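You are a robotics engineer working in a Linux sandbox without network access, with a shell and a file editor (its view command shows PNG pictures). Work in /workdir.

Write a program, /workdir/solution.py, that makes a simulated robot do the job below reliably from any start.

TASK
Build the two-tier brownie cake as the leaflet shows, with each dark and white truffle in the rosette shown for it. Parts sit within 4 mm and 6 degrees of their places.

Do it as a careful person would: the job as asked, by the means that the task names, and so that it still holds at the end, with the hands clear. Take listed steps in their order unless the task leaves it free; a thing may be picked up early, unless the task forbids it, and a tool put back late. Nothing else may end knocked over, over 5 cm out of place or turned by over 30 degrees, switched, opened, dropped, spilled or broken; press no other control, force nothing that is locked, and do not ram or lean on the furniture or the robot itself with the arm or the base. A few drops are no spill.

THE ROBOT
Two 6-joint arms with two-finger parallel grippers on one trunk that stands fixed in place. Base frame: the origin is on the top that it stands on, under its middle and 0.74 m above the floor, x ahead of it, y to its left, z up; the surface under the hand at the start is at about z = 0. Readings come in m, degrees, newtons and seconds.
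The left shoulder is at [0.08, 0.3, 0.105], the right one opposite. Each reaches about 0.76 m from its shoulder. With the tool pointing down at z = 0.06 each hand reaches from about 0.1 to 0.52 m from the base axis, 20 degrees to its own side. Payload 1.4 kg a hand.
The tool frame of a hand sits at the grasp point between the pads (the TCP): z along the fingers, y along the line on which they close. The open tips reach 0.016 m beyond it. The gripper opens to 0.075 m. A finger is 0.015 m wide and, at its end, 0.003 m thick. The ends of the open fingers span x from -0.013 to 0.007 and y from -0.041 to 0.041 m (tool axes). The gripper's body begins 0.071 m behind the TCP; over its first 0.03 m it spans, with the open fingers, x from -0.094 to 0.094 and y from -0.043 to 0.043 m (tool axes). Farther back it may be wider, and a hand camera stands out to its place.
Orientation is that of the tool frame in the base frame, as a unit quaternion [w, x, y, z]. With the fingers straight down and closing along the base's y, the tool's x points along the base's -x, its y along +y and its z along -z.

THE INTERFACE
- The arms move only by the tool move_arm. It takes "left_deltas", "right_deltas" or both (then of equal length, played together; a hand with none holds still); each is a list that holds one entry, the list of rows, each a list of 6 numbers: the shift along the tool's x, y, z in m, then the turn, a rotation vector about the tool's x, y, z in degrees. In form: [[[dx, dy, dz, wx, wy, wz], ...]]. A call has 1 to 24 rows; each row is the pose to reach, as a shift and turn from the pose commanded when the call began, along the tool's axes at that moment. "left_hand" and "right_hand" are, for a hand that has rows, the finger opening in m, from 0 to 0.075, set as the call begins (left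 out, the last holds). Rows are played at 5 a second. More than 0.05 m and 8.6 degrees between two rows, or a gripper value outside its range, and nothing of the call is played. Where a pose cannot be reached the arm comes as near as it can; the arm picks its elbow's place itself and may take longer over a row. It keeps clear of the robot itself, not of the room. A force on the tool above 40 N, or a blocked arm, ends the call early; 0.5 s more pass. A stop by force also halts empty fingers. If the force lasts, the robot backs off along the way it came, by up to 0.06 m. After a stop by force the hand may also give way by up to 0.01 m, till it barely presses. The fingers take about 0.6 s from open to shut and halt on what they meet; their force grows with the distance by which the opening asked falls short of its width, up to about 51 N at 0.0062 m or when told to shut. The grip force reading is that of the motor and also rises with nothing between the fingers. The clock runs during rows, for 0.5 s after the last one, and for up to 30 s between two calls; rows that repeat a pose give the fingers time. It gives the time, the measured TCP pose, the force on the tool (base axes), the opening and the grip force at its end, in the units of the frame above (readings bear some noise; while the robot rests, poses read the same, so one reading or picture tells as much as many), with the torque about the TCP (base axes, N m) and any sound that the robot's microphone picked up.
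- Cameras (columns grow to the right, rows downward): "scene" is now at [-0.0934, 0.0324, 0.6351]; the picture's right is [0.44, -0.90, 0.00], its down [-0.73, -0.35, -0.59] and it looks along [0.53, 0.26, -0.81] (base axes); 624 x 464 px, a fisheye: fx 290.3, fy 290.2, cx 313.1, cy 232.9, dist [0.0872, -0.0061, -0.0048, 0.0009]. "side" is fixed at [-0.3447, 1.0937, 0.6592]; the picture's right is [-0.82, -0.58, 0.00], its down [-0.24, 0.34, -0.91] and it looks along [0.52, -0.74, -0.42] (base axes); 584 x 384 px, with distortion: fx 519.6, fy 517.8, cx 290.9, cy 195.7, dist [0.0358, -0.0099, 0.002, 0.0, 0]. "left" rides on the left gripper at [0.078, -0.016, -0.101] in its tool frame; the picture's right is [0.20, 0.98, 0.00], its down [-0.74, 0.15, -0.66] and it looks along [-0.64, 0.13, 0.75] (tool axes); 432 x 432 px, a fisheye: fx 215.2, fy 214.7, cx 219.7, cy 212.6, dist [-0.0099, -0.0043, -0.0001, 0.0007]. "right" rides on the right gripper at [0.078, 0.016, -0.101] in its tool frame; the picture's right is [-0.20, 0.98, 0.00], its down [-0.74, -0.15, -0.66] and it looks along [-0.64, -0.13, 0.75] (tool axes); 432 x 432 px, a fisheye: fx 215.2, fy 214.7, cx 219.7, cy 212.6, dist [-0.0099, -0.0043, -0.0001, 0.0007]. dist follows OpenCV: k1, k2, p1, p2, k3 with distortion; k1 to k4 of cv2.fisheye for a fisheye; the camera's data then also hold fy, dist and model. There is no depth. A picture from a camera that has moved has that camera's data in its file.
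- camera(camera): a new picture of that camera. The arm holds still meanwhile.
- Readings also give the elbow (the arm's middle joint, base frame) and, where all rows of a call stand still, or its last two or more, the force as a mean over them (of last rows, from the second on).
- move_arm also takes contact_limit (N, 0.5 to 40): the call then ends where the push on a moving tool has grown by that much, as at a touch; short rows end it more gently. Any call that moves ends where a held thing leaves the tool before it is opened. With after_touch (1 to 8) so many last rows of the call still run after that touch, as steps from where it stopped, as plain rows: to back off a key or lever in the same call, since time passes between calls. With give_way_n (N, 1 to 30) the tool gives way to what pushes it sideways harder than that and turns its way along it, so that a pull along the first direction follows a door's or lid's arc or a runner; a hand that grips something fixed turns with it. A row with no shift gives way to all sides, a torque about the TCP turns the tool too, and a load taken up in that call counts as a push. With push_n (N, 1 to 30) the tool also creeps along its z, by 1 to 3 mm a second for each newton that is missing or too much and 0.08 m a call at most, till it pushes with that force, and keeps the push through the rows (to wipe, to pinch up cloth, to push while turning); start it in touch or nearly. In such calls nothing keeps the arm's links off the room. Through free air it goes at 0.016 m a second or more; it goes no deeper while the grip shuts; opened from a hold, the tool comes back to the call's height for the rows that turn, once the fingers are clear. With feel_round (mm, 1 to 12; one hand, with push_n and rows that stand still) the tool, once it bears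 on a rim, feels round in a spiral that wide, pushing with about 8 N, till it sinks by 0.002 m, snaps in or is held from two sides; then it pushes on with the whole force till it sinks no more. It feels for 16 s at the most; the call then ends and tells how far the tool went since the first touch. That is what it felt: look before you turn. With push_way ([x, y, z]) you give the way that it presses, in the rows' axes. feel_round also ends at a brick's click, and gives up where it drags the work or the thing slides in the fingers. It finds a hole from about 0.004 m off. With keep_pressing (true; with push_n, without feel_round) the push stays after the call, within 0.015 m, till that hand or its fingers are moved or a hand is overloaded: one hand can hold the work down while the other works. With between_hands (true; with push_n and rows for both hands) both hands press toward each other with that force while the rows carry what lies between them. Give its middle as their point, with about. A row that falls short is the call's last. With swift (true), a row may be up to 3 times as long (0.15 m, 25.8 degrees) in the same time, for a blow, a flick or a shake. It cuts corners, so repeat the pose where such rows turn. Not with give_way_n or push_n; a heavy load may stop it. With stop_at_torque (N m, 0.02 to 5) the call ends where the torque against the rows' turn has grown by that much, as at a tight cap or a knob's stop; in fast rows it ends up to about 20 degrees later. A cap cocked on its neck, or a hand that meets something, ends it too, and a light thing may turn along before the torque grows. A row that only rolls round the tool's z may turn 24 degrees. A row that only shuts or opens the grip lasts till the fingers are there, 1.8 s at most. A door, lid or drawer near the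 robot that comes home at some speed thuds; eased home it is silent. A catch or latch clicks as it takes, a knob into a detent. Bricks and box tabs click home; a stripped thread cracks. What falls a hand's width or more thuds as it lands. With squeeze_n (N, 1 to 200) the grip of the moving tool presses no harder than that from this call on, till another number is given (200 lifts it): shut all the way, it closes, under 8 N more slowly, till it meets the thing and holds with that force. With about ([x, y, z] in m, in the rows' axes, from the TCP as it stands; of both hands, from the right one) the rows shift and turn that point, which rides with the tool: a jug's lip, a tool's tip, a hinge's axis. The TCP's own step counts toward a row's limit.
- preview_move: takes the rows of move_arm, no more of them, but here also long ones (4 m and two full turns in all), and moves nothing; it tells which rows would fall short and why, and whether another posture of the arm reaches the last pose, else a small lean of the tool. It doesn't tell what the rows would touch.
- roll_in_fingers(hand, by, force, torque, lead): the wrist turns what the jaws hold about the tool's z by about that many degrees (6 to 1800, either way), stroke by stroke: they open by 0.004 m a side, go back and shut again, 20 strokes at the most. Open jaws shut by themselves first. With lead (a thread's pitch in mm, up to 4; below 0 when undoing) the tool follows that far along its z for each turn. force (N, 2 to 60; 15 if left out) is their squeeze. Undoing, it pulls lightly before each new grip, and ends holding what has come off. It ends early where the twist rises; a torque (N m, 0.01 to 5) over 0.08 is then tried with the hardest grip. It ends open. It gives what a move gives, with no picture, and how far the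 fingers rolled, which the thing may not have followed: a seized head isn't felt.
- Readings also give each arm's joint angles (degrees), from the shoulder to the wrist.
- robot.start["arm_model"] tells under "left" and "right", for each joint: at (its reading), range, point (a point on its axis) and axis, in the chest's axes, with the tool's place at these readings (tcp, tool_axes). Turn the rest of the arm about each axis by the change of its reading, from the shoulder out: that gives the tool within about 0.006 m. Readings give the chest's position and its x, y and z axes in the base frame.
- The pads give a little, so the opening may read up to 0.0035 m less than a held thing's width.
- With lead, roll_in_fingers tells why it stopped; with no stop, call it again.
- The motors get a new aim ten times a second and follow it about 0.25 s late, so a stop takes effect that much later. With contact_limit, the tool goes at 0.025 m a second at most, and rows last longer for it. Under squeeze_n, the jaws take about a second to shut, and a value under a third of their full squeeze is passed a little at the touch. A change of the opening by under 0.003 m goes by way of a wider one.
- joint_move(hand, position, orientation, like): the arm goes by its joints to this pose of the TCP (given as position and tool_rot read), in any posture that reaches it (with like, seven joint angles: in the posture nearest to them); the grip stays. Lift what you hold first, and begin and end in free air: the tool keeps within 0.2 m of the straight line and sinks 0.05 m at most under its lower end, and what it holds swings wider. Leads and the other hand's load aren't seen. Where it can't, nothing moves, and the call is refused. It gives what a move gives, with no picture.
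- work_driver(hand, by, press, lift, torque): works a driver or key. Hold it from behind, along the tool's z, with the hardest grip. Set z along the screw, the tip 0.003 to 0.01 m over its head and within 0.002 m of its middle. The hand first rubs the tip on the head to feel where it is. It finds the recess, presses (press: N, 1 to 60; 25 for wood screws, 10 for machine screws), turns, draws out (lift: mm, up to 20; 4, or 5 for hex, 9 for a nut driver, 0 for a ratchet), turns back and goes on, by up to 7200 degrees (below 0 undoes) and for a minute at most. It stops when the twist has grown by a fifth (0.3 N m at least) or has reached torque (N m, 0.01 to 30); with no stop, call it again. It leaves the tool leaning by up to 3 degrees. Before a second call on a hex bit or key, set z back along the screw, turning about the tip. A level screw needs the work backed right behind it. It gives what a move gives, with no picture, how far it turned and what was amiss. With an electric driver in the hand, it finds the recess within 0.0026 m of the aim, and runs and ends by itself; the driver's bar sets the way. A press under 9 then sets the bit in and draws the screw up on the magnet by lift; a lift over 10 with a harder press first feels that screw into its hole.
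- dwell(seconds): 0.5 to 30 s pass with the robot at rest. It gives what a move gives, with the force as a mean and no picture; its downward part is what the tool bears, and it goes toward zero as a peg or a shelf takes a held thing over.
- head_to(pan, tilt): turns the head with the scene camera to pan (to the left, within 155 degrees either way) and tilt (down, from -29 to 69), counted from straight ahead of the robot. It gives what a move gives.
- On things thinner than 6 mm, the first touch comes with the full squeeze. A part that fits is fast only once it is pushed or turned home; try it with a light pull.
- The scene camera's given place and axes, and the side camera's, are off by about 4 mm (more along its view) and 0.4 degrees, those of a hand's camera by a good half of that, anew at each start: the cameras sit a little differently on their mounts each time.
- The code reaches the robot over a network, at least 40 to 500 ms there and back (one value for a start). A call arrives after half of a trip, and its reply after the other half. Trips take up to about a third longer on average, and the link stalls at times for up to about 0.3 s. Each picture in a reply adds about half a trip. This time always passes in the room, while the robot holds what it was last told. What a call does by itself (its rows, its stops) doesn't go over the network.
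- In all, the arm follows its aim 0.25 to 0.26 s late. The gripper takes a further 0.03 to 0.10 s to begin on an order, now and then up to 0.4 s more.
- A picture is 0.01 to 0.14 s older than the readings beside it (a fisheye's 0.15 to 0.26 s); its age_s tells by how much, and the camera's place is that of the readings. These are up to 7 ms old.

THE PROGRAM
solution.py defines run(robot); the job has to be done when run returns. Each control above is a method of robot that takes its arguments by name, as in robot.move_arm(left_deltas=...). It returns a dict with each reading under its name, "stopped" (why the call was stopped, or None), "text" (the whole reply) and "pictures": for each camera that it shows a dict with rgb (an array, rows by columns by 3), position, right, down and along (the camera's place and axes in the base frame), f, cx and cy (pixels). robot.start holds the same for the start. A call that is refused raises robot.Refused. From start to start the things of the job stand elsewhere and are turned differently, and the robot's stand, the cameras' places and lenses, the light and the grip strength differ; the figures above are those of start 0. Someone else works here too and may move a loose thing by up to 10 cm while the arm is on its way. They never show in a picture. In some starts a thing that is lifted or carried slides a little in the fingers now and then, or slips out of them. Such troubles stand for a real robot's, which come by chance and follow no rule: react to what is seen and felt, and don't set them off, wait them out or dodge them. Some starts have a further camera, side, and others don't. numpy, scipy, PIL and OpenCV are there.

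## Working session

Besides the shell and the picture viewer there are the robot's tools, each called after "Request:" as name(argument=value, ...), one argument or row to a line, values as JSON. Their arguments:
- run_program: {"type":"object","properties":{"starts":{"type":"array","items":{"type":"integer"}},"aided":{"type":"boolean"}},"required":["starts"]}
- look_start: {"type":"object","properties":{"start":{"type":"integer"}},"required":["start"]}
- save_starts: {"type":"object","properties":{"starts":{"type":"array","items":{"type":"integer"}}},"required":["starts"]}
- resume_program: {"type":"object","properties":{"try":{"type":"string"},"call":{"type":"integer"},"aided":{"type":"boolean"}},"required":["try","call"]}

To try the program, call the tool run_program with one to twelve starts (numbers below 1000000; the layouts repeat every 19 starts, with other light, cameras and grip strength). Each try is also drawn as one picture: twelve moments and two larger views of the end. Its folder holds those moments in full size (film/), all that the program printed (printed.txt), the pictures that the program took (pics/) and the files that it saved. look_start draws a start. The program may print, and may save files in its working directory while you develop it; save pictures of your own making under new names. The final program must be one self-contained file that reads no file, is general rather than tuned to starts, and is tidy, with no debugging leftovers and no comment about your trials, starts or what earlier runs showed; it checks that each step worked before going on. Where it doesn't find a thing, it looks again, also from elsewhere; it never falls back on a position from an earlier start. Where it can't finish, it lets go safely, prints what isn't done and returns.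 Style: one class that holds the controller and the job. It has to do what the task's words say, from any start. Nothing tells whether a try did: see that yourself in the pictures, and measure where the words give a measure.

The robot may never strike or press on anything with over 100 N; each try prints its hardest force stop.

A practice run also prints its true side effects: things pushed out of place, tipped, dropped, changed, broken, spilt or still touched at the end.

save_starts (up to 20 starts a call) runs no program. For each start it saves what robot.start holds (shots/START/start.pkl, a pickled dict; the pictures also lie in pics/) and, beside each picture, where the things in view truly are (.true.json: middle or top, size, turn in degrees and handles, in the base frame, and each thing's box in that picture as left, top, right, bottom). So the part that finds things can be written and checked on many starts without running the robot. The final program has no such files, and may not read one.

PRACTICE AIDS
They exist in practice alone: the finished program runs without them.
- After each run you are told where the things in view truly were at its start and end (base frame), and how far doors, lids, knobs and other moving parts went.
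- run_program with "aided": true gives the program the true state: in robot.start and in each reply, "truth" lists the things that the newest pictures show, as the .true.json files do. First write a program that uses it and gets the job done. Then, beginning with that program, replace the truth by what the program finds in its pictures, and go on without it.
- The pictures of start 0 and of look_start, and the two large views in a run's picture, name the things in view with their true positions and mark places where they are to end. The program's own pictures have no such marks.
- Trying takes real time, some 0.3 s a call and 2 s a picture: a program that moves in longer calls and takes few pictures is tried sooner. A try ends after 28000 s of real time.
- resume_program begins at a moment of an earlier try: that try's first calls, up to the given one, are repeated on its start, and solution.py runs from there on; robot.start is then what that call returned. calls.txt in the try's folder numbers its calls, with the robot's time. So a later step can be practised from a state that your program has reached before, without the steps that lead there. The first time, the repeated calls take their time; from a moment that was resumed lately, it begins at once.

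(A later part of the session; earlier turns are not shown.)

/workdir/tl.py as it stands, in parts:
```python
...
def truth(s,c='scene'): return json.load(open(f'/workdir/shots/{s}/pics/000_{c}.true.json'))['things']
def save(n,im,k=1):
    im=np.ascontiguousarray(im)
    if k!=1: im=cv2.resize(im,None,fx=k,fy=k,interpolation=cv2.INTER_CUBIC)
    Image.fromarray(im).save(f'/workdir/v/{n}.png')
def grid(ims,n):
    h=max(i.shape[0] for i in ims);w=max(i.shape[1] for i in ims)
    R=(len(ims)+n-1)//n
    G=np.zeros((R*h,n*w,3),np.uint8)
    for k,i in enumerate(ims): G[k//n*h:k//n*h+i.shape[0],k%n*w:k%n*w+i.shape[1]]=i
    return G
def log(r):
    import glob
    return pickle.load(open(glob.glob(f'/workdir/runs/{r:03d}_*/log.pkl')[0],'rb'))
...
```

View /workdir/v/a.png

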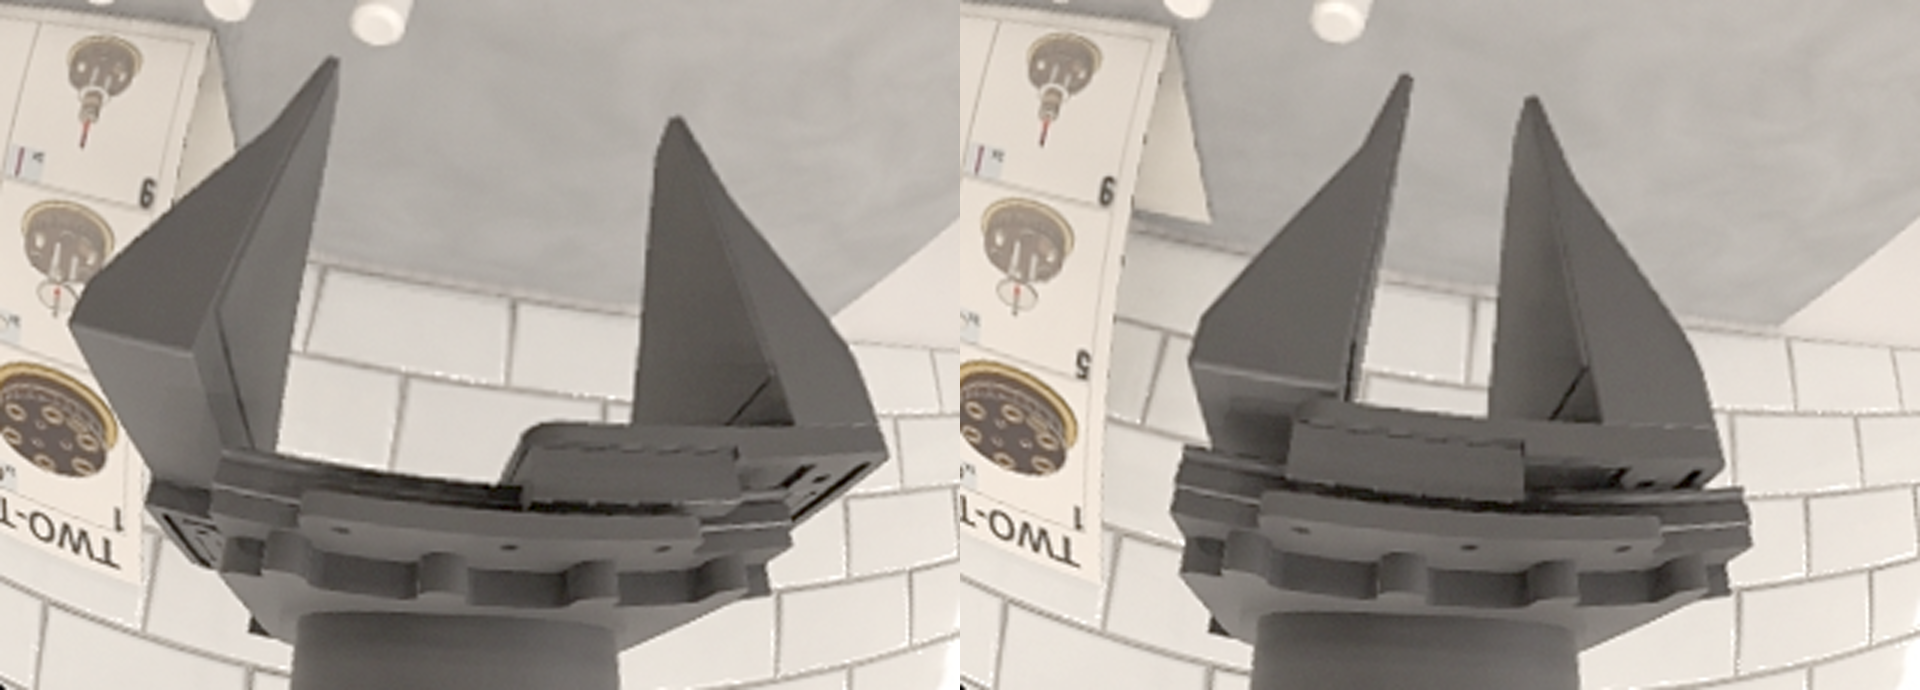

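```bash
cd /workdir; ls; ls runs; wc -l *.py; cat tl.py cam.py base.py kin_body.py
```

```text
F.pkl
an1.py
an2.py
an3.py
an4.py
base.py
cam.py
e1.py
e2.py
e3.py
kin.py
kin_body.py
pics
runs
shots
solution.py
start0
tl.py
v
vis0.py
002_start0
003_start0
004_start0
005_start16
005_start3
005_start9
006_start0
007_start9
008_start9
   41 an1.py
   21 an2.py
   40 an3.py
   48 an4.py
   41 base.py
   19 cam.py
   19 e1.py
   26 e2.py
   22 e3.py
   25 kin.py
   24 kin_body.py
  113 solution.py
   22 tl.py
   68 vis0.py
  529 total
import pickle,json,numpy as np,cv2
from PIL import Image
def load(s): return pickle.load(open(f'/workdir/shots/{s}/start.pkl','rb'))
def truth(s,c='scene'): return json.load(open(f'/workdir/shots/{s}/pics/000_{c}.true.json'))['things']
def save(n,im,k=1):
    im=np.ascontiguousarray(im)
    if k!=1: im=cv2.resize(im,None,fx=k,fy=k,interpolation=cv2.INTER_CUBIC)
    Image.fromarray(im).save(f'/workdir/v/{n}.png')
def grid(ims,n):
    h=max(i.shape[0] for i in ims);w=max(i.shape[1] for i in ims)
    R=(len(ims)+n-1)//n
    G=np.zeros((R*h,n*w,3),np.uint8)
    for k,i in enumerate(ims): G[k//n*h:k//n*h+i.shape[0],k%n*w:k%n*w+i.shape[1]]=i
    return G
def log(r):
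    import glob
    return pickle.load(open(glob.glob(f'/workdir/runs/{r:03d}_*/log.pkl')[0],'rb'))
def pics(L): return [p for e in L[1:] for p in e[2].get('pictures',{}).values()]
def logs(r):
    import glob
    return {int(f.split('start')[1].split('/')[0]):pickle.load(open(f,'rb')) for f in sorted(glob.glob(f'/workdir/runs/{r:03d}_*/log.pkl'))}
np.set_printoptions(linewidth=200,suppress=True,precision=3)
import numpy as np, cv2
def proj(p,X,R=None,t=None):
    R=np.array([p['right'],p['down'],p['along']]) if R is None else R
    t=p['position'] if t is None else t
    c=(np.asarray(X)-t)@R.T; r=np.hypot(c[...,0],c[...,1])+1e-12; th=np.arctan2(r,c[...,2]); k=p['dist']; t2=th*th
    d=th*(1+t2*(k[0]+t2*(k[1]+t2*(k[2]+t2*k[3]))))/r
    return np.stack([p['cx']+p['f']*d*c[...,0],p['cy']+p['fy']*d*c[...,1]],-1)
def ray(p,uv):
    uv=np.asarray(uv,float); x=(uv[...,0]-p['cx'])/p['f']; y=(uv[...,1]-p['cy'])/p['fy']; d=np.hypot(x,y)+1e-12; th=d.copy(); k=p['dist']
    for i in range(8):
        t2=th*th; th=d/(1+t2*(k[0]+t2*(k[1]+t2*(k[2]+t2*k[3]))))
    c=np.stack([np.sin(th)*x/d,np.sin(th)*y/d,np.cos(th)],-1)
    return c@np.array([p['right'],p['down'],p['along']])
def warp(p,X,**k):
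    uv=proj(p,X,**k).astype(np.float32); return cv2.remap(p['rgb'],uv[...,0],uv[...,1],cv2.INTER_CUBIC)
def pin(p,uv,fov=30,n=500):
    a=ray(p,uv); r=np.cross(a,[0,0,1]); r/=np.linalg.norm(r); d=np.cross(a,r)
    g=np.linspace(-1,1,n)*np.tan(np.radians(fov/2))
    return warp(p,p['position']+a+g[None,:,None]*r+g[:,None,None]*d)
import pickle, time
import numpy as np, cv2
from scipy.spatial.transform import Rotation as Rot
def qR(q): return Rot.from_quat([q[1],q[2],q[3],q[0]]).as_matrix()
def Rq(R):
    x,y,z,w=Rot.from_matrix(R).as_quat(); return [float(w),float(x),float(y),float(z)]
def rz(d): return Rot.from_euler('z',d,degrees=True).as_matrix()
def ry(d): return Rot.from_euler('y',d,degrees=True).as_matrix()
def rx(d): return Rot.from_euler('x',d,degrees=True).as_matrix()
DOWN=np.diag([-1.,1,-1])
def down(yaw,pitch=0): return rz(yaw)@ry(-pitch)@DOWN
class X:
    def __init__(s,robot):
        s.r=robot; s.last=dict(robot.start); s.log=[('start',{},robot.start,None)]
        s.cmd={h:(np.array(s.last[h+'_position']),qR(s.last[h+'_tool_rot'])) for h in('left','right')}
    def call(s,name,tag='',**k):
        t=time.time()
        try: r=getattr(s.r,name)(**k)
        except s.r.Refused as e:
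            print('REFUSED',name,e); return None
        s.last.update(r); s.log.append((name,dict(k,tag=tag),r,{h:(c[0].copy(),c[1].copy()) for h,c in s.cmd.items()}))
        if r.get('stopped'): print('STOP',r['stopped'])
        return r
    def pose(s,h): return np.array(s.last[h+'_position']),qR(s.last[h+'_tool_rot'])
    def jm(s,h,p,R,tag=''):
        old=s.cmd[h]; s.cmd[h]=(np.array(p,float),R)
        r=s.call('joint_move',tag,hand=h,position=[float(v) for v in p],orientation=Rq(R))
        if r is None: s.cmd[h]=old
        return r
    def go(s,h,p,R=None,step=0.03,hold=0,tag='',**k):
        p0,R0=s.cmd[h]; p=np.array(p,float); R=R0 if R is None else R
        d=R0.T@(p-p0); w=Rot.from_matrix(R0.T@R).as_rotvec(degrees=True)
        n=int(max(1,np.ceil(np.linalg.norm(d)/step),np.ceil(np.linalg.norm(w)/8)))
        rows=[list(map(float,np.r_[d,w]*(i+1)/n)) for i in range(n)]; rows+=rows[-1:]*hold
        s.cmd[h]=(p,R)
        return s.call('move_arm',tag,**{h+'_deltas':[rows]},**k)
    def rep(s,h,t=''):
        p,R=s.pose(h); c,C=s.cmd[h]
        print(t,h,'t',s.last['time_s'],'p',p,'err mm',((p-c)*1e3).round(1),'deg',Rot.from_matrix(R@C.T).as_rotvec(degrees=True).round(1),'F',s.last[h+'_force'],'w',s.last[h+'_grip_width'],'q',s.last[h+'_joint angles'])
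    def dump(s): pickle.dump(s.log,open('log.pkl','wb'))
    def T(s,name): return [t for t in s.r.start['truth'] if t['name']==name]
class Kin:
    def __init__(s,m,chest):
        k=[i for i in range(7) if np.linalg.norm(m['axis'][i])>0.5]; s.k=k
        s.at=np.array(m['at'])[k]; s.rng=np.array(m['range'])[k]
        s.pt=np.array(m['point'])[k]+chest; s.ax=np.array(m['axis'])[k]; s.ax/=np.linalg.norm(s.ax,axis=1)[:,None]
        s.tcp=np.array(m['tcp'])+chest; U,_,V=np.linalg.svd(np.array(m['tool_axes']).T); s.R=U@V
    def fk(s,q,jac=False):
        R=np.eye(3); t=np.zeros(3); A=[];P=[]
        for a,p,d in zip(s.ax,s.pt,np.radians(q-s.at)):
            A.append(R@a);P.append(R@p+t)
            M=cv2.Rodrigues(a*d)[0]; t=t+R@(p-M@p); R=R@M
        p=R@s.tcp+t
        if not jac: return p,R@s.R
        A=np.array(A);P=np.array(P)
        return p,R@s.R,np.vstack([np.cross(A,p-P).T,A.T]),P
    def ik(s,p,R,q=None,lim=True):
        q=s.at.copy() if q is None else q.copy()
        for i in range(60):
            a,B,J,_=s.fk(q,True); e=np.r_[p-a,0.2*cv2.Rodrigues(R@B.T)[0].ravel()]
            if np.linalg.norm(e)<1e-5: break
            J=J.copy();J[3:]*=0.2
            d=np.degrees(np.linalg.solve(J.T@J+1e-5*np.eye(6),J.T@e)); q=q+d*min(1,20/np.abs(d).max())
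            if lim: q=np.clip(q,s.rng[:,0],s.rng[:,1])
        return q,np.linalg.norm(e)
```

```bash
cd /workdir; cat vis0.py e2.py; cat an3.py | head -120
```

```text
import numpy as np, cv2
from cam import *
def rod(v): return cv2.Rodrigues(np.asarray(v,float))[0]
def unit(v): return v/np.linalg.norm(v,axis=-1,keepdims=True)
G=dict(ros=.0758,rm=.0163,a=.0034,b=.004,zc=.057,hole=.033,hr=.0085,top=.053,R=.099,slot=.085,rail=.006,ra=.0025,rb=.0035,rz=.056)
def sweep(C,T,E,a,b,eye,side):
    m=unit(np.cross(T,C-eye)); m*=np.sign((m*E).sum(-1))[:,None]*side
    me=(m*E).sum(-1); mz=m[:,2]; k=np.sqrt((a*me)**2+(b*mz)**2)
    return C+E*(a*a*me/k)[:,None]+np.outer(b*b*mz/k,[0,0,1]),m
def circ(n,ph=0):
    f=(np.arange(n)+ph)*2*np.pi/n; E=np.c_[np.cos(f),np.sin(f),0*f]; return E,np.c_[-E[:,1],E[:,0],0*f]
def cake(eye,G=G):
    P=[];M=[];S=[];K=[]
    E,T=circ(24,.5)
    for i in range(6):
        c=circ(6)[0][i]*G['ros']+[0,0,G['zc']]
        for side in(1,-1):
            p,m=sweep(c+E*G['rm'],T,E,G['a'],G['b'],eye,side); P.append(p);M.append(m);S.append(np.full(len(p),-1));K.append(np.full(len(p),0 if side>0 else 1))
    E,T=circ(16)
    for i in range(3):
        c=circ(3,.75)[0][i]*G['hole']+[0,0,G['top']]
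        p,m=sweep(c+E*G['hr'],T,E,1e-6,1e-6,eye,1); P.append(p);M.append(m);S.append(np.full(len(p),1));K.append(np.full(len(p),2))
    E,T=circ(96,.5); p,m=sweep(E*G['R']+[0,0,G['top']-.001],T,E,.001,.001,eye,1); k=m[:,2]>0.05
    P.append(p[k]);M.append(m[k]);S.append(np.full(k.sum(),1));K.append(np.full(k.sum(),3))
    for y in(-1,1):
        C=np.c_[np.linspace(-.012,.012,6),np.full(6,-G['slot']+y*G['rail']),np.full(6,G['rz'])]
        p,m=sweep(C,np.tile([1.,0,0],(6,1)),np.tile([0,1.,0],(6,1)),G['ra'],G['rb'],eye,y); P.append(p);M.append(m);S.append(np.full(6,-1));K.append(np.full(6,4))
    return [np.concatenate(v) for v in(P,M,S,K)]
def samp(I,uv):
    uv=uv.astype(np.float32); return cv2.remap(I,uv[...,0],uv[...,1],cv2.INTER_CUBIC,borderValue=0)
def edges(I,u,n,S,L):
    s=np.arange(-L-1,L+1.01,.5); t=np.c_[-n[:,1],n[:,0]]
    pr=sum(samp(I,u[:,None]+s[None,:,None]*n[:,None]+k*t[:,None]) for k in(-1,0,1))/3
    g=(pr[:,2:]-pr[:,:-2])*S[:,None]; s=s[1:-1]
    sc=g*np.exp(-.5*(s/L)**2); sc[:,1:-1]*=(g[:,1:-1]>=g[:,2:])&(g[:,1:-1]>=g[:,:-2]); i=sc[:,1:-1].argmax(1)+1; r=np.arange(len(u))
    a,b,c=g[r,i-1],g[r,i],g[r,i+1]
    return s[i]+.25*(a-c)/np.minimum(a-2*b+c,-1e-9),b*(sc[r,i]>0)
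def handmask(p,h):
    m=np.zeros((432,432),np.uint8)
    poly=np.array([(185,0),(185,68),(108,88),(76,130),(146,246),(164,246),(174,140),(280,135),(262,266),(276,266),(366,172),(335,90),(290,68),(290,0)],float)
    poly=431-poly
    if h=='right': poly[:,0]=439-poly[:,0]
    cv2.fillPoly(m,[poly.astype(np.int32)],1); m=cv2.dilate(m,np.ones((7,7)))
    yy,xx=np.mgrid[:432,:432]; m|=cv2.dilate((p['rgb'].max(2)<6).astype(np.uint8)*(np.hypot(xx-219,yy-212)>200),np.ones((13,13))); m[:4]=m[-4:]=1;m[:,:4]=m[:,-4:]=1
    return m
def fitcake(p,h,Rc,tc,G=G,coarse=True):
    # Rc,tc: camera in cake frame (rows of Rc = camera axes)
    I=np.sqrt(p['rgb'][...,:2].astype(np.float32).mean(2)); I=cv2.GaussianBlur(I,(0,0),.7); mask=handmask(p,h)
    def get(Rc,tc):
        P,M,S,K=cake(tc,G); u=proj(p,P,Rc,tc); T=np.cross(M,unit(P-tc)); t=unit(proj(p,P+T*1e-4,Rc,tc)-u); n=np.c_[-t[:,1],t[:,0]]; n*=np.sign(((proj(p,P+M*1e-4,Rc,tc)-u)*n).sum(1))[:,None]
        return P,S,K,u,n
    if coarse:
        B=cv2.GaussianBlur(I,(0,0),2); gx=cv2.Sobel(B,-1,1,0)/8*(1-mask);gy=cv2.Sobel(B,-1,0,1)/8*(1-mask); best=(-1,)
        for roll in(-4,-2,0,2,4):
         for dz in (-.008,0,.008):
          R=rod(np.radians([0,0,roll]))@Rc; t=tc+[0,0,dz]; P,S,K,u,n=get(R,t); d=np.stack(np.meshgrid(*[np.arange(-34,35,2.)]*2),-1).reshape(-1,2)
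          U=u[None]+d[:,None]; sc=np.clip((samp(gx,U)*n[:,0]+samp(gy,U)*n[:,1])*S,-.3,.5).sum(1)
          if sc.max()>best[0]: best=(sc.max(),R,t,d[sc.argmax()],u.mean(0))
        _,R,tc,d,u=best; q=dict(p,right=[1,0,0],down=[0,1,0],along=[0,0,1]); Rc=rod(np.cross(ray(q,u),ray(q,u+d)))@R
    for L in(7,6,4,3,2.5,2.5):
        P,S,K,u,n=get(Rc,tc); ui=np.clip(u.round().astype(int),0,431); ok=mask[ui[:,1],ui[:,0]]==0
        d,g=edges(I,u,n,S,L); ok&=g>np.where(K==2,.12,.3)
        J=np.stack([((proj(p,P,Rc@rod(e[3:]).T,tc+e[:3])-u)*n).sum(1)/1e-5 for e in np.eye(6)*1e-5],1)
        x=np.zeros(6)
        for it in range(6):
            r=d-J@x; w=ok/(1+(r/(L/4))**2)**2*np.where(K==2,.3,1); H=J.T@(J*w[:,None])+np.diag([1e3]*3+[30]*3); x=np.linalg.solve(H,J.T@(w*d))
        Rc=Rc@rod(x[3:]).T; tc=tc+x[:3]
    return Rc,tc,dict(u=u,n=n,r=d-J@x,d=d,ok=ok,K=K,w=w,H=H,J=J,P=P)
class Y(X):
    def __init__(s,robot):
        super().__init__(robot)
        s.K={h:Kin(robot.start['arm_model'][h],np.array([0,0,0.105])) for h in('left','right')}; s.qc={}
    def q(s,h): return np.array(s.last[h+'_joint angles'])[s.K[h].k]
    def init(s,h):
        q=s.q(h); q[1]-=8; q[3]-=12; s.jm(h,*s.K[h].fk(q)); s.qc[h]=q
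    def jgo(s,h,q,hold=1,rate=5,tag='',**k):
        K=s.K[h]; q0=s.qc[h]; n=int(max(1,np.ceil(np.abs(q-q0).max()/rate)))
        while True:
            P=[K.fk(q0+(q-q0)*i/n) for i in range(n+1)]
            if all(np.linalg.norm(a[0]-b[0])<0.045 and np.degrees(np.linalg.norm(cv2.Rodrigues(a[1].T@b[1])[0]))<8.3 for a,b in zip(P,P[1:])): break
            n+=1
        P=P[1:]+P[-1:]*hold
        for i in range(0,len(P),24):
            p0,R0=s.cmd[h]
            rows=[[float(v) for v in np.r_[R0.T@(p-p0),Rot.from_matrix(R0.T@R).as_rotvec(degrees=True)]] for p,R in P[i:i+24]]
            s.cmd[h]=P[i:i+24][-1]; r=s.call('move_arm',tag,**{h+'_deltas':[rows]},**k)
        s.qc[h]=q.copy(); s.log[-1][1]['qc']=q.copy(); s.log[-1][1]['h']=h
        return r
    def cam(s,c,tag=''): return s.call('camera',tag,camera=c)
    def pq(s,h,p,yaw,pitch):
        K=s.K[h]; b=K.pt[0]; az=np.degrees(np.arctan2(p[1]-b[1],p[0]-b[0]))
        q0=K.at.copy(); q0[0]=az*K.ax[0][2]; q0[5]=0
        q,e=K.ik(np.array(p,float),down(yaw,pitch),q0)
        return q if e<1e-3 and (q>K.rng[:,0]+3).all() and (q<K.rng[:,1]-3).all() else None
from an2 import *
from scipy.optimize import least_squares
prep(F); F=[f for f in F if f['i']['w'].sum()>110]
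keys=sorted({(f['s'],f['h']) for f in F})
def grav(K,q):
    p,R,J,P=K.fk(q,True); A=J[3:].T
    pts=[(P[1]+P[2])/2,(P[2]+P[3])/2,P[4],p-R[:,2]*.11]; m=[1.3,1.0,.6,.9]; first=[1,2,3,5]
    return np.array([sum(mm*A[j]@np.cross(x-P[j],[0,0,-9.81]) for x,mm,fi in zip(pts,m,first) if j<=fi) for j in range(6)])
for key in keys:
    g=[f for f in F if (f['s'],f['h'])==key]; sg=np.zeros(6); last=None
    for f in g:
        f['g']=grav(f['K'],f['q2']); f['dir']=np.clip((f['qc']-f['q'])/.3,-1,1)
def pred(f,x,gl):
    q=f['q2']+x[:6]+x[12:18]*f['g']+x[18:24]*f['dir']; p,R=f['K'].fk(q); B=rod(np.radians([x[24],x[25],0])); b=f['K'].pt[0]; p=B@(p-b)+b+x[26:29]*1e-3; R=B@R
    t=p+R@(f['mt']+x[6:9]*1e-3); Rc=rod(np.radians(x[9:12]))@f['mR']@R.T
    Rc=Rc@f['Rk']; t=f['Rk'].T@(t-f['c']); t=(t-[0,0,.053+gl[1]*1e-3])/(1+gl[0]*.01)+[0,0,.053]
    return np.r_[t-f['t1'],cv2.Rodrigues(Rc.T@f['R1'])[0].ravel()]
for f in F:
    C=np.linalg.inv(f['i']['H'])*.6**2+np.diag([1e-4]*3+[3e-4]*3)**2; f['L']=np.linalg.cholesky(np.linalg.inv(C)).T
import sys
def run(sig,name):
    sig=np.array(sig,float); N=len(sig); X=np.zeros((len(keys),N)); gl=np.zeros(2)
    for it in range(3):
        n=len(keys)*N+2; A=np.diag(np.r_[np.tile(1/sig**2,len(keys)),.1,.1]); b=-A@np.r_[X.ravel(),gl]; R=[]
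        for f in F:
            k=keys.index((f['s'],f['h'])); r=pred(f,X[k],gl); J=np.zeros((6,n))
            for j in range(N):
                if sig[j]>1e-3: J[:,k*N+j]=(pred(f,X[k]+1e-3*np.eye(N)[j],gl)-r)/1e-3
            for j in range(2): J[:,n-2+j]=(pred(f,X[k],gl+1e-3*np.eye(2)[j])-r)/1e-3
            f['res']=r; J=f['L']@J; r=f['L']@r; R.append(r@r); w=1/(1+r@r/30) if it else 1; A+=w*J.T@J; b-=w*J.T@r
        d=np.linalg.solve(A,b); X+=d[:-2].reshape(X.shape); gl+=d[-2:]
    tip=np.array([f['res'][:3]+np.cross(f['res'][3:],[0,0,.053]-f['t1']) for f in F])
    print(name,'chi2 med',np.median(R).round(1),'gl',gl,'pos',np.std([f['res'][:3] for f in F],0)*1e3,'rot',np.degrees(np.std([f['res'][3:] for f in F],0)),'at cake',tip.std(0)*1e3)
    return X
e=1e-5
if __name__=='__main__':
  X=run([5]*6+[3]*3+[.4]*3+[e]*12+[e]*2+[.4]*3,'off')
  print(X[:,:12])
  X=run([5]*6+[3]*3+[.4]*3+[e,.5,.5,2,2,e]+[.5]*6+[e]*2+[.4]*3,'flex'); print(X[:,:12]);print(X[:,12:24])
  X=run([5]*6+[30]*3+[4]*3+[e,.5,.5,2,2,e]+[.5]*6+[3]*2+[20]*3,'all'); print(X[:,:12]);print(X[:,12:])
```

View /workdir/start0/pics/000_scene.png

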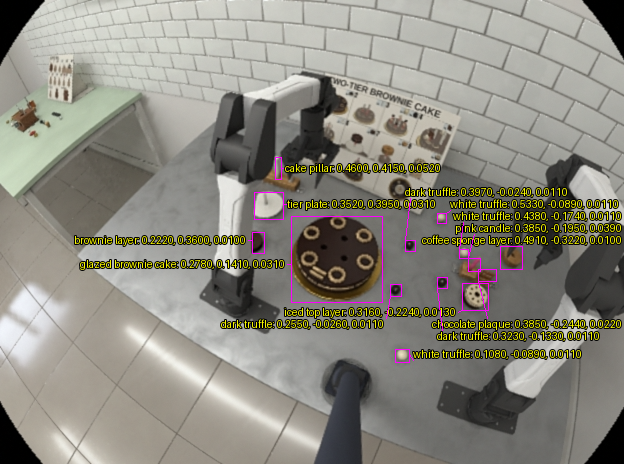

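```bash
cd /workdir; cat an4.py | tail -30; cat e3.py; python -c "
from tl import *
L=log(8)
ims=[]
for e in L[1:]:
    for c,p in e[2].get('pictures',{}).items():
        print(e[1].get('tag'),c,np.round(p['position'],3),np.round(p['along'],2))
        if e[1].get('tag')=='parts': ims.append(p['rgb'])
save('parts',grid(ims,4))
print(json.dumps(truth(0)[0]))
"
```

```text
    return B,GB,t,f['mR']@R.T
X=run([5]*6+[30]*3+[4]*3+[e,.5,.5,2,2,e]+[.5]*6+[3]*2+[20]*3,'all')
for f in F:
    o=X[keys.index((f['s'],f['h']))][:6]; B,GB,t,Rc=basis(f,f['q2']+o); Rk=f['Rk']; T=np.kron(np.eye(2),Rk.T)
    y=np.r_[f['t1']-Rk.T@(t-f['c']),cv2.Rodrigues(f['R1'].T@Rc@Rk)[0].ravel()]
    f['B']={k:T@np.array(v).T for k,v in B.items()}; f['GB']=T@np.array(GB).T; f['y']=y+sum(f['B'][f'off{j}'][:,0]*o[j] for j in range(6))
names=list(F[0]['B']); sz=[F[0]['B'][k].shape[1] for k in names]; N=sum(sz); ng=F[0]['GB'].shape[1]
def ev(sig,n0=(1e-4,3e-4,.6),out=False):
    s=np.r_[np.tile(np.repeat([sig[k] for k in names],sz),len(keys)),np.ones(ng)*2]; n=len(s); A=np.eye(n);b=np.zeros(n);yy=0;ld=0; Js=[]
    for f in F:
        C=f['Ci']*n0[2]**2+np.diag([n0[0]]*3+[n0[1]]*3)**2; L=np.linalg.cholesky(np.linalg.inv(C)).T*f.get('w',1); ld+=np.log(np.diag(L)).sum()
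        k=keys.index((f['s'],f['h'])); idx=np.r_[k*N+np.arange(N),n-ng+np.arange(ng)]; J=L@f['J']*s[idx]; y=L@f['y']; A[np.ix_(idx,idx)]+=J.T@J; b[idx]+=J.T@y; yy+=y@y; Js.append((idx,J,y))
    x=np.linalg.solve(A,b)
    if out: return x*s,[y-J@x[i] for i,J,y in Js],[f['y']-f['J']@(x*s)[i] for f,(i,_,_) in zip(F,Js)]
    return ld-.5*(yy-b@x)-.5*np.linalg.slogdet(A)[1]
for f in F: f['J']=np.hstack([f['B'][k] for k in names]+[f['GB']]); f['Ci']=np.linalg.inv(f['i']['H'])
sig={k:.3 for k in names}; sig.update({f'off{j}':2 for j in range(6)},shiftxy=10,shiftz=5,mt=2,sin2=.05,sin4=.03,sin9=.03,play=.05); n0=[1e-4,3e-4,.6]
for rep in range(3):
    _,R,_=ev(sig,n0,True)
    for f,r in zip(F,R): f['w']=min(1,(18/(r@r/f.get('w',1)**2))**.5)
    for k in names:
        sig[k]=max([sig[k]*m for m in(.3,.6,1,1.6,3)],key=lambda v:ev(dict(sig,**{k:v}),n0))
    for j in range(3):
        n0[j]=max([n0[j]*m for m in(.5,.75,1,1.3,2)],key=lambda v:ev(sig,n0[:j]+[v]+n0[j+1:]))
print({k:round(v,3) for k,v in sig.items()},n0,ev(sig,n0))
x,R,res=ev(sig,n0,True); print('global',x[-ng:]); Xs=x[:-ng].reshape(len(keys),N); i=0
for k,n in zip(names,sz):
    if sig[k]>.15: print(k,np.round(Xs[:,i:i+n],1).tolist())
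    i+=n
res=np.array(res); tip=np.array([r[:3]+np.cross(r[3:],[0,0,.053]-f['t1']) for f,r in zip(F,res)]); print(res[:,:3].std(0)*1e3,np.degrees(res[:,3:].std(0)),tip.std(0)*1e3)
def run(robot):
    x=Y(robot)
    for a in('left','right'): x.init(a)
    x.call('head_to',pan=0,tilt=50)
    for h in('left','right'):
        for w in(0.075,0.05,0.025,0.0):
            x.jgo(h,x.qc[h],hold=4,**{h+'_hand':w}); x.cam(h,'open')
        x.jgo(h,x.qc[h],hold=4,**{h+'_hand':0.04})
    x.jgo('right',x.pq('right',[0.31,-0.06,0.27],50,65),hold=2)
    for yaw in(-40,50,-85):
        x.jgo('left',x.pq('left',[0.36,0.1,0.125],yaw,0),hold=2); x.cam('right','hand'); x.cam('scene','hand')
    x.jgo('left',x.pq('left',[0.38,0.25,0.2],0,20),hold=2)
    x.jgo('right',x.pq('right',[0.33,-0.2,0.2],20,30),hold=2,right_hand=0.075)
    for p,yaw,pt in(([.35,-.25,.10],20,30),([.35,-.25,.065],20,50),([.41,-.40,.12],-10,40),([.36,-.44,.075],-20,55),([.38,-.44,.10],-60,20),([.39,-.43,.10],60,20)):
        q=x.pq('right',p,yaw,pt)
        if q is not None: x.jgo('right',q,hold=2); x.cam('right','parts')
    x.jgo('right',x.pq('right',[0.33,-0.3,0.2],20,30),hold=2)
    x.jgo('left',x.qc['left'],left_hand=0.075)
    for p,yaw,pt in(([.42,.22,.14],-10,30),([.41,.22,.09],-10,50),([.25,.2,.15],-30,20),([.15,.14,.10],-70,25),([.145,.13,.085],-70,50)):
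        q=x.pq('left',p,yaw,pt)
        if q is not None: x.jgo('left',q,hold=2); x.cam('left','parts')
    x.dump()
open left [0.338 0.279 0.223] [ 0.85  0.13 -0.5 ]
open left [0.338 0.278 0.223] [ 0.86  0.13 -0.5 ]
open left [0.338 0.278 0.222] [ 0.86  0.13 -0.5 ]
open left [0.338 0.278 0.222] [ 0.86  0.13 -0.5 ]
open right [ 0.336 -0.278  0.238] [ 0.85 -0.13 -0.51]
open right [ 0.336 -0.278  0.238] [ 0.85 -0.13 -0.51]
open right [ 0.336 -0.278  0.238] [ 0.85 -0.13 -0.51]
open right [ 0.336 -0.278  0.238] [ 0.85 -0.13 -0.51]
hand right [ 0.217 -0.146  0.245] [0.73 0.63 0.25]
hand scene [-0.082  0.     0.64 ] [ 0.64  0.   -0.76]
hand right [ 0.217 -0.146  0.244] [0.73 0.64 0.25]
hand scene [-0.082  0.     0.64 ] [ 0.64  0.   -0.76]
hand right [ 0.217 -0.146  0.244] [0.73 0.64 0.25]
hand scene [-0.082  0.     0.64 ] [ 0.64  0.   -0.76]
parts right [ 0.232 -0.272  0.154] [ 0.93  0.19 -0.33]
parts right [ 0.224 -0.277  0.072] [ 0.98  0.21 -0.01]
parts right [ 0.288 -0.361  0.145] [ 0.95 -0.29 -0.15]
parts right [ 0.245 -0.377  0.069] [ 0.89 -0.44  0.07]
parts right [ 0.336 -0.338  0.168] [ 0.33 -0.81 -0.49]
parts right [ 0.32  -0.512  0.17 ] [ 0.55  0.67 -0.5 ]
parts left [0.302 0.224 0.187] [ 0.94 -0.01 -0.35]
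parts left [0.282 0.226 0.094] [ 1.   -0.04 -0.02]
parts left [0.149 0.24  0.213] [ 0.81 -0.3  -0.5 ]
parts left [0.096 0.24  0.161] [ 0.45 -0.79 -0.42]
parts left [0.095 0.241 0.158] [ 0.45 -0.8  -0.39]
{"name": "glazed brownie cake", "centre": [0.278, 0.141, 0.031], "size": [0.236, 0.236, 0.061], "yaw": -98.0, "tilt": 0, "foot_top_z": [0.0, 0.061], "box": [291, 216, 382, 302]}
```

```bash
cd /workdir; python -c "
from tl import *
import glob
for s in range(19):
    T={}
    for c in ('scene','side','left','right'):
        try:
            for t in truth(s,c):
                k=(t['name'],tuple(t.get('middle',t.get('top'))))
                T[k]=t
        except Exception as e: pass
    o=''
    for (n,m),t in sorted(T.items()):
        o+=' %s(%d,%d)'%(n.split()[0][:3]+n.split()[-1][:2],m[0]*1000,m[1]*1000)
    print(s,o)
"
```

```text
0 
1 
2 
3 
4 
5 
6 
7 
8 
9 
10 
11 
12 
13 
14 
15 
16 
17 
18 
```

```bash
cd /workdir; python -c "
from tl import *
import glob
for s in range(19):
    T={}
    for c in ('scene','side','left','right'):
        try:
            for t in truth(s,c):
                k=(t['name'],tuple(t.get('centre')))
                T[k]=t
        except Exception as e: pass
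    o=''
    for (n,m),t in sorted(T.items()):
        o+=' %s(%d,%d)'%(n.split()[0][:2]+n.split()[-1][:1],m[0]*1000,m[1]*1000)
    print(s,o)
"; cat calls.txt 2>/dev/null; cat runs/008_start9/printed.txt | tail -20
```

```text
0  brl(222,360) cap(460,370) cap(460,415) cap(460,460) chp(385,-244) col(491,-322) dat(255,-26) dat(323,-133) dat(397,-24) glc(278,141) icl(316,-224) pic(385,-195) tip(352,395) wht(108,-89) wht(438,-174) wht(533,-89)
1  brl(269,474) cap(460,370) cap(460,415) cap(460,460) chp(385,-244) col(500,89) dat(132,-172) dat(344,-88) dat(465,-318) glc(319,134) icl(227,-312) pic(385,-195) tip(269,354) wht(119,35) wht(167,-66) wht(495,-20)
2  brl(313,760) cap(460,570) cap(460,615) cap(460,660) chp(385,-44) col(602,67) dat(107,55) dat(482,155) dat(507,335) glc(286,344) icl(249,123) pic(385,5) tip(84,583) wht(287,-21) wht(314,-77) wht(369,149)
3  brl(627,328) cap(460,270) cap(460,315) cap(460,360) chp(385,-344) col(553,-314) dat(255,-380) dat(298,-341) dat(507,66) glc(343,54) icl(443,-149) pic(385,-295) tip(243,294) wht(176,-249) wht(189,-127) wht(432,-247)
4  brl(148,520) cap(460,370) cap(460,415) cap(460,460) chp(385,-244) col(273,-330) dat(145,109) dat(224,-96) dat(508,-13) glc(319,147) icl(395,-70) pic(385,-195) tip(342,450) wht(117,-16) wht(201,-222) wht(282,-112)
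5  brl(599,577) cap(460,470) cap(460,515) cap(460,560) chp(385,-144) col(569,-40) dat(304,-54) dat(456,-65) dat(479,87) glc(310,200) icl(534,-170) pic(385,-95) tip(145,435) wht(106,7) wht(120,-41) wht(488,241)
6  brl(455,372) cap(360,270) cap(360,315) cap(360,360) chp(285,-344) col(510,-272) dat(42,135) dat(63,-51) dat(313,-102) glc(252,60) icl(383,-347) pic(285,-295) tip(215,266) wht(237,-184) wht(336,-201) wht(340,-267)
7  brl(369,630) cap(460,470) cap(460,515) cap(460,560) chp(385,-144) col(183,-144) dat(257,-151) dat(266,22) dat(481,-126) glc(323,192) icl(505,234) pic(385,-95) tip(340,481) wht(335,15) wht(435,26) wht(524,390)
8  brl(540,423) cap(460,370) cap(460,415) cap(460,460) chp(385,-244) col(557,-120) dat(252,-15) dat(480,-174) dat(520,62) glc(298,171) icl(344,-99) pic(385,-195) tip(281,478) wht(99,-174) wht(220,-97) wht(438,-13)
9  brl(261,149) cap(460,170) cap(460,215) cap(460,260) chp(385,-444) col(498,-430) dat(333,-326) dat(488,-128) dat(522,-197) glc(330,-50) icl(260,-449) pic(385,-395) tip(120,102) wht(121,-26) wht(331,-257) wht(467,-299)
10  brl(348,374) cap(460,370) cap(460,415) cap(460,460) chp(385,-244) col(478,-86) dat(300,-150) dat(330,-82) dat(514,-151) glc(323,147) icl(180,-132) pic(385,-195) tip(193,367) wht(230,-245) wht(323,-272) wht(454,-307)
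11  brl(181,368) cap(460,370) cap(460,415) cap(460,460) chp(385,-244) col(299,-111) dat(435,-122) dat(450,-22) dat(590,-60) glc(334,135) icl(509,84) pic(385,-195) tip(328,347) wht(246,-330) wht(251,-229) wht(428,-357)
12  brl(221,334) cap(410,320) cap(410,365) cap(410,410) chp(335,-294) col(223,-79) dat(255,-317) dat(255,-161) dat(460,-208) glc(288,103) icl(340,-122) pic(335,-245) tip(533,393) wht(249,-256) wht(349,-52) wht(411,-255)
13  brl(441,577) cap(460,370) cap(460,415) cap(460,460) chp(385,-244) col(115,-8) dat(239,-253) dat(465,-165) dat(479,78) glc(330,150) icl(375,-355) pic(385,-195) tip(344,390) wht(136,157) wht(271,-93) wht(418,-46)
14  brl(550,398) cap(460,370) cap(460,415) cap(460,460) chp(385,-244) col(267,-82) dat(286,-301) dat(335,-185) dat(464,-148) glc(261,144) icl(489,-19) pic(385,-195) tip(268,411) wht(273,-179) wht(448,142) wht(541,-204)
15  brl(345,541) cap(460,370) cap(460,415) cap(460,460) chp(385,-244) col(158,-180) dat(215,-23) dat(403,-76) dat(446,-182) glc(276,156) icl(548,-263) pic(385,-195) tip(284,372) wht(262,-116) wht(287,-61) wht(434,-22)
16  brl(229,482) cap(460,270) cap(460,315) cap(460,360) chp(385,-344) col(532,-311) dat(57,-115) dat(185,-275) dat(386,-153) glc(299,51) icl(312,-156) pic(385,-295) tip(282,318) wht(130,-59) wht(312,-486) wht(440,-123)
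17  brl(351,519) cap(460,370) cap(460,415) cap(460,460) chp(385,-244) col(169,-135) dat(175,21) dat(420,-88) dat(460,-152) glc(354,107) icl(295,-115) pic(385,-195) tip(233,344) wht(304,-282) wht(490,-275) wht(501,-87)
18  brl(258,238) cap(460,270) cap(460,315) cap(460,360) chp(385,-344) col(440,-144) dat(169,31) dat(222,-118) dat(295,-105) glc(333,49) icl(563,-242) pic(385,-295) tip(565,406) wht(249,-330) wht(253,-184) wht(298,-363)
```

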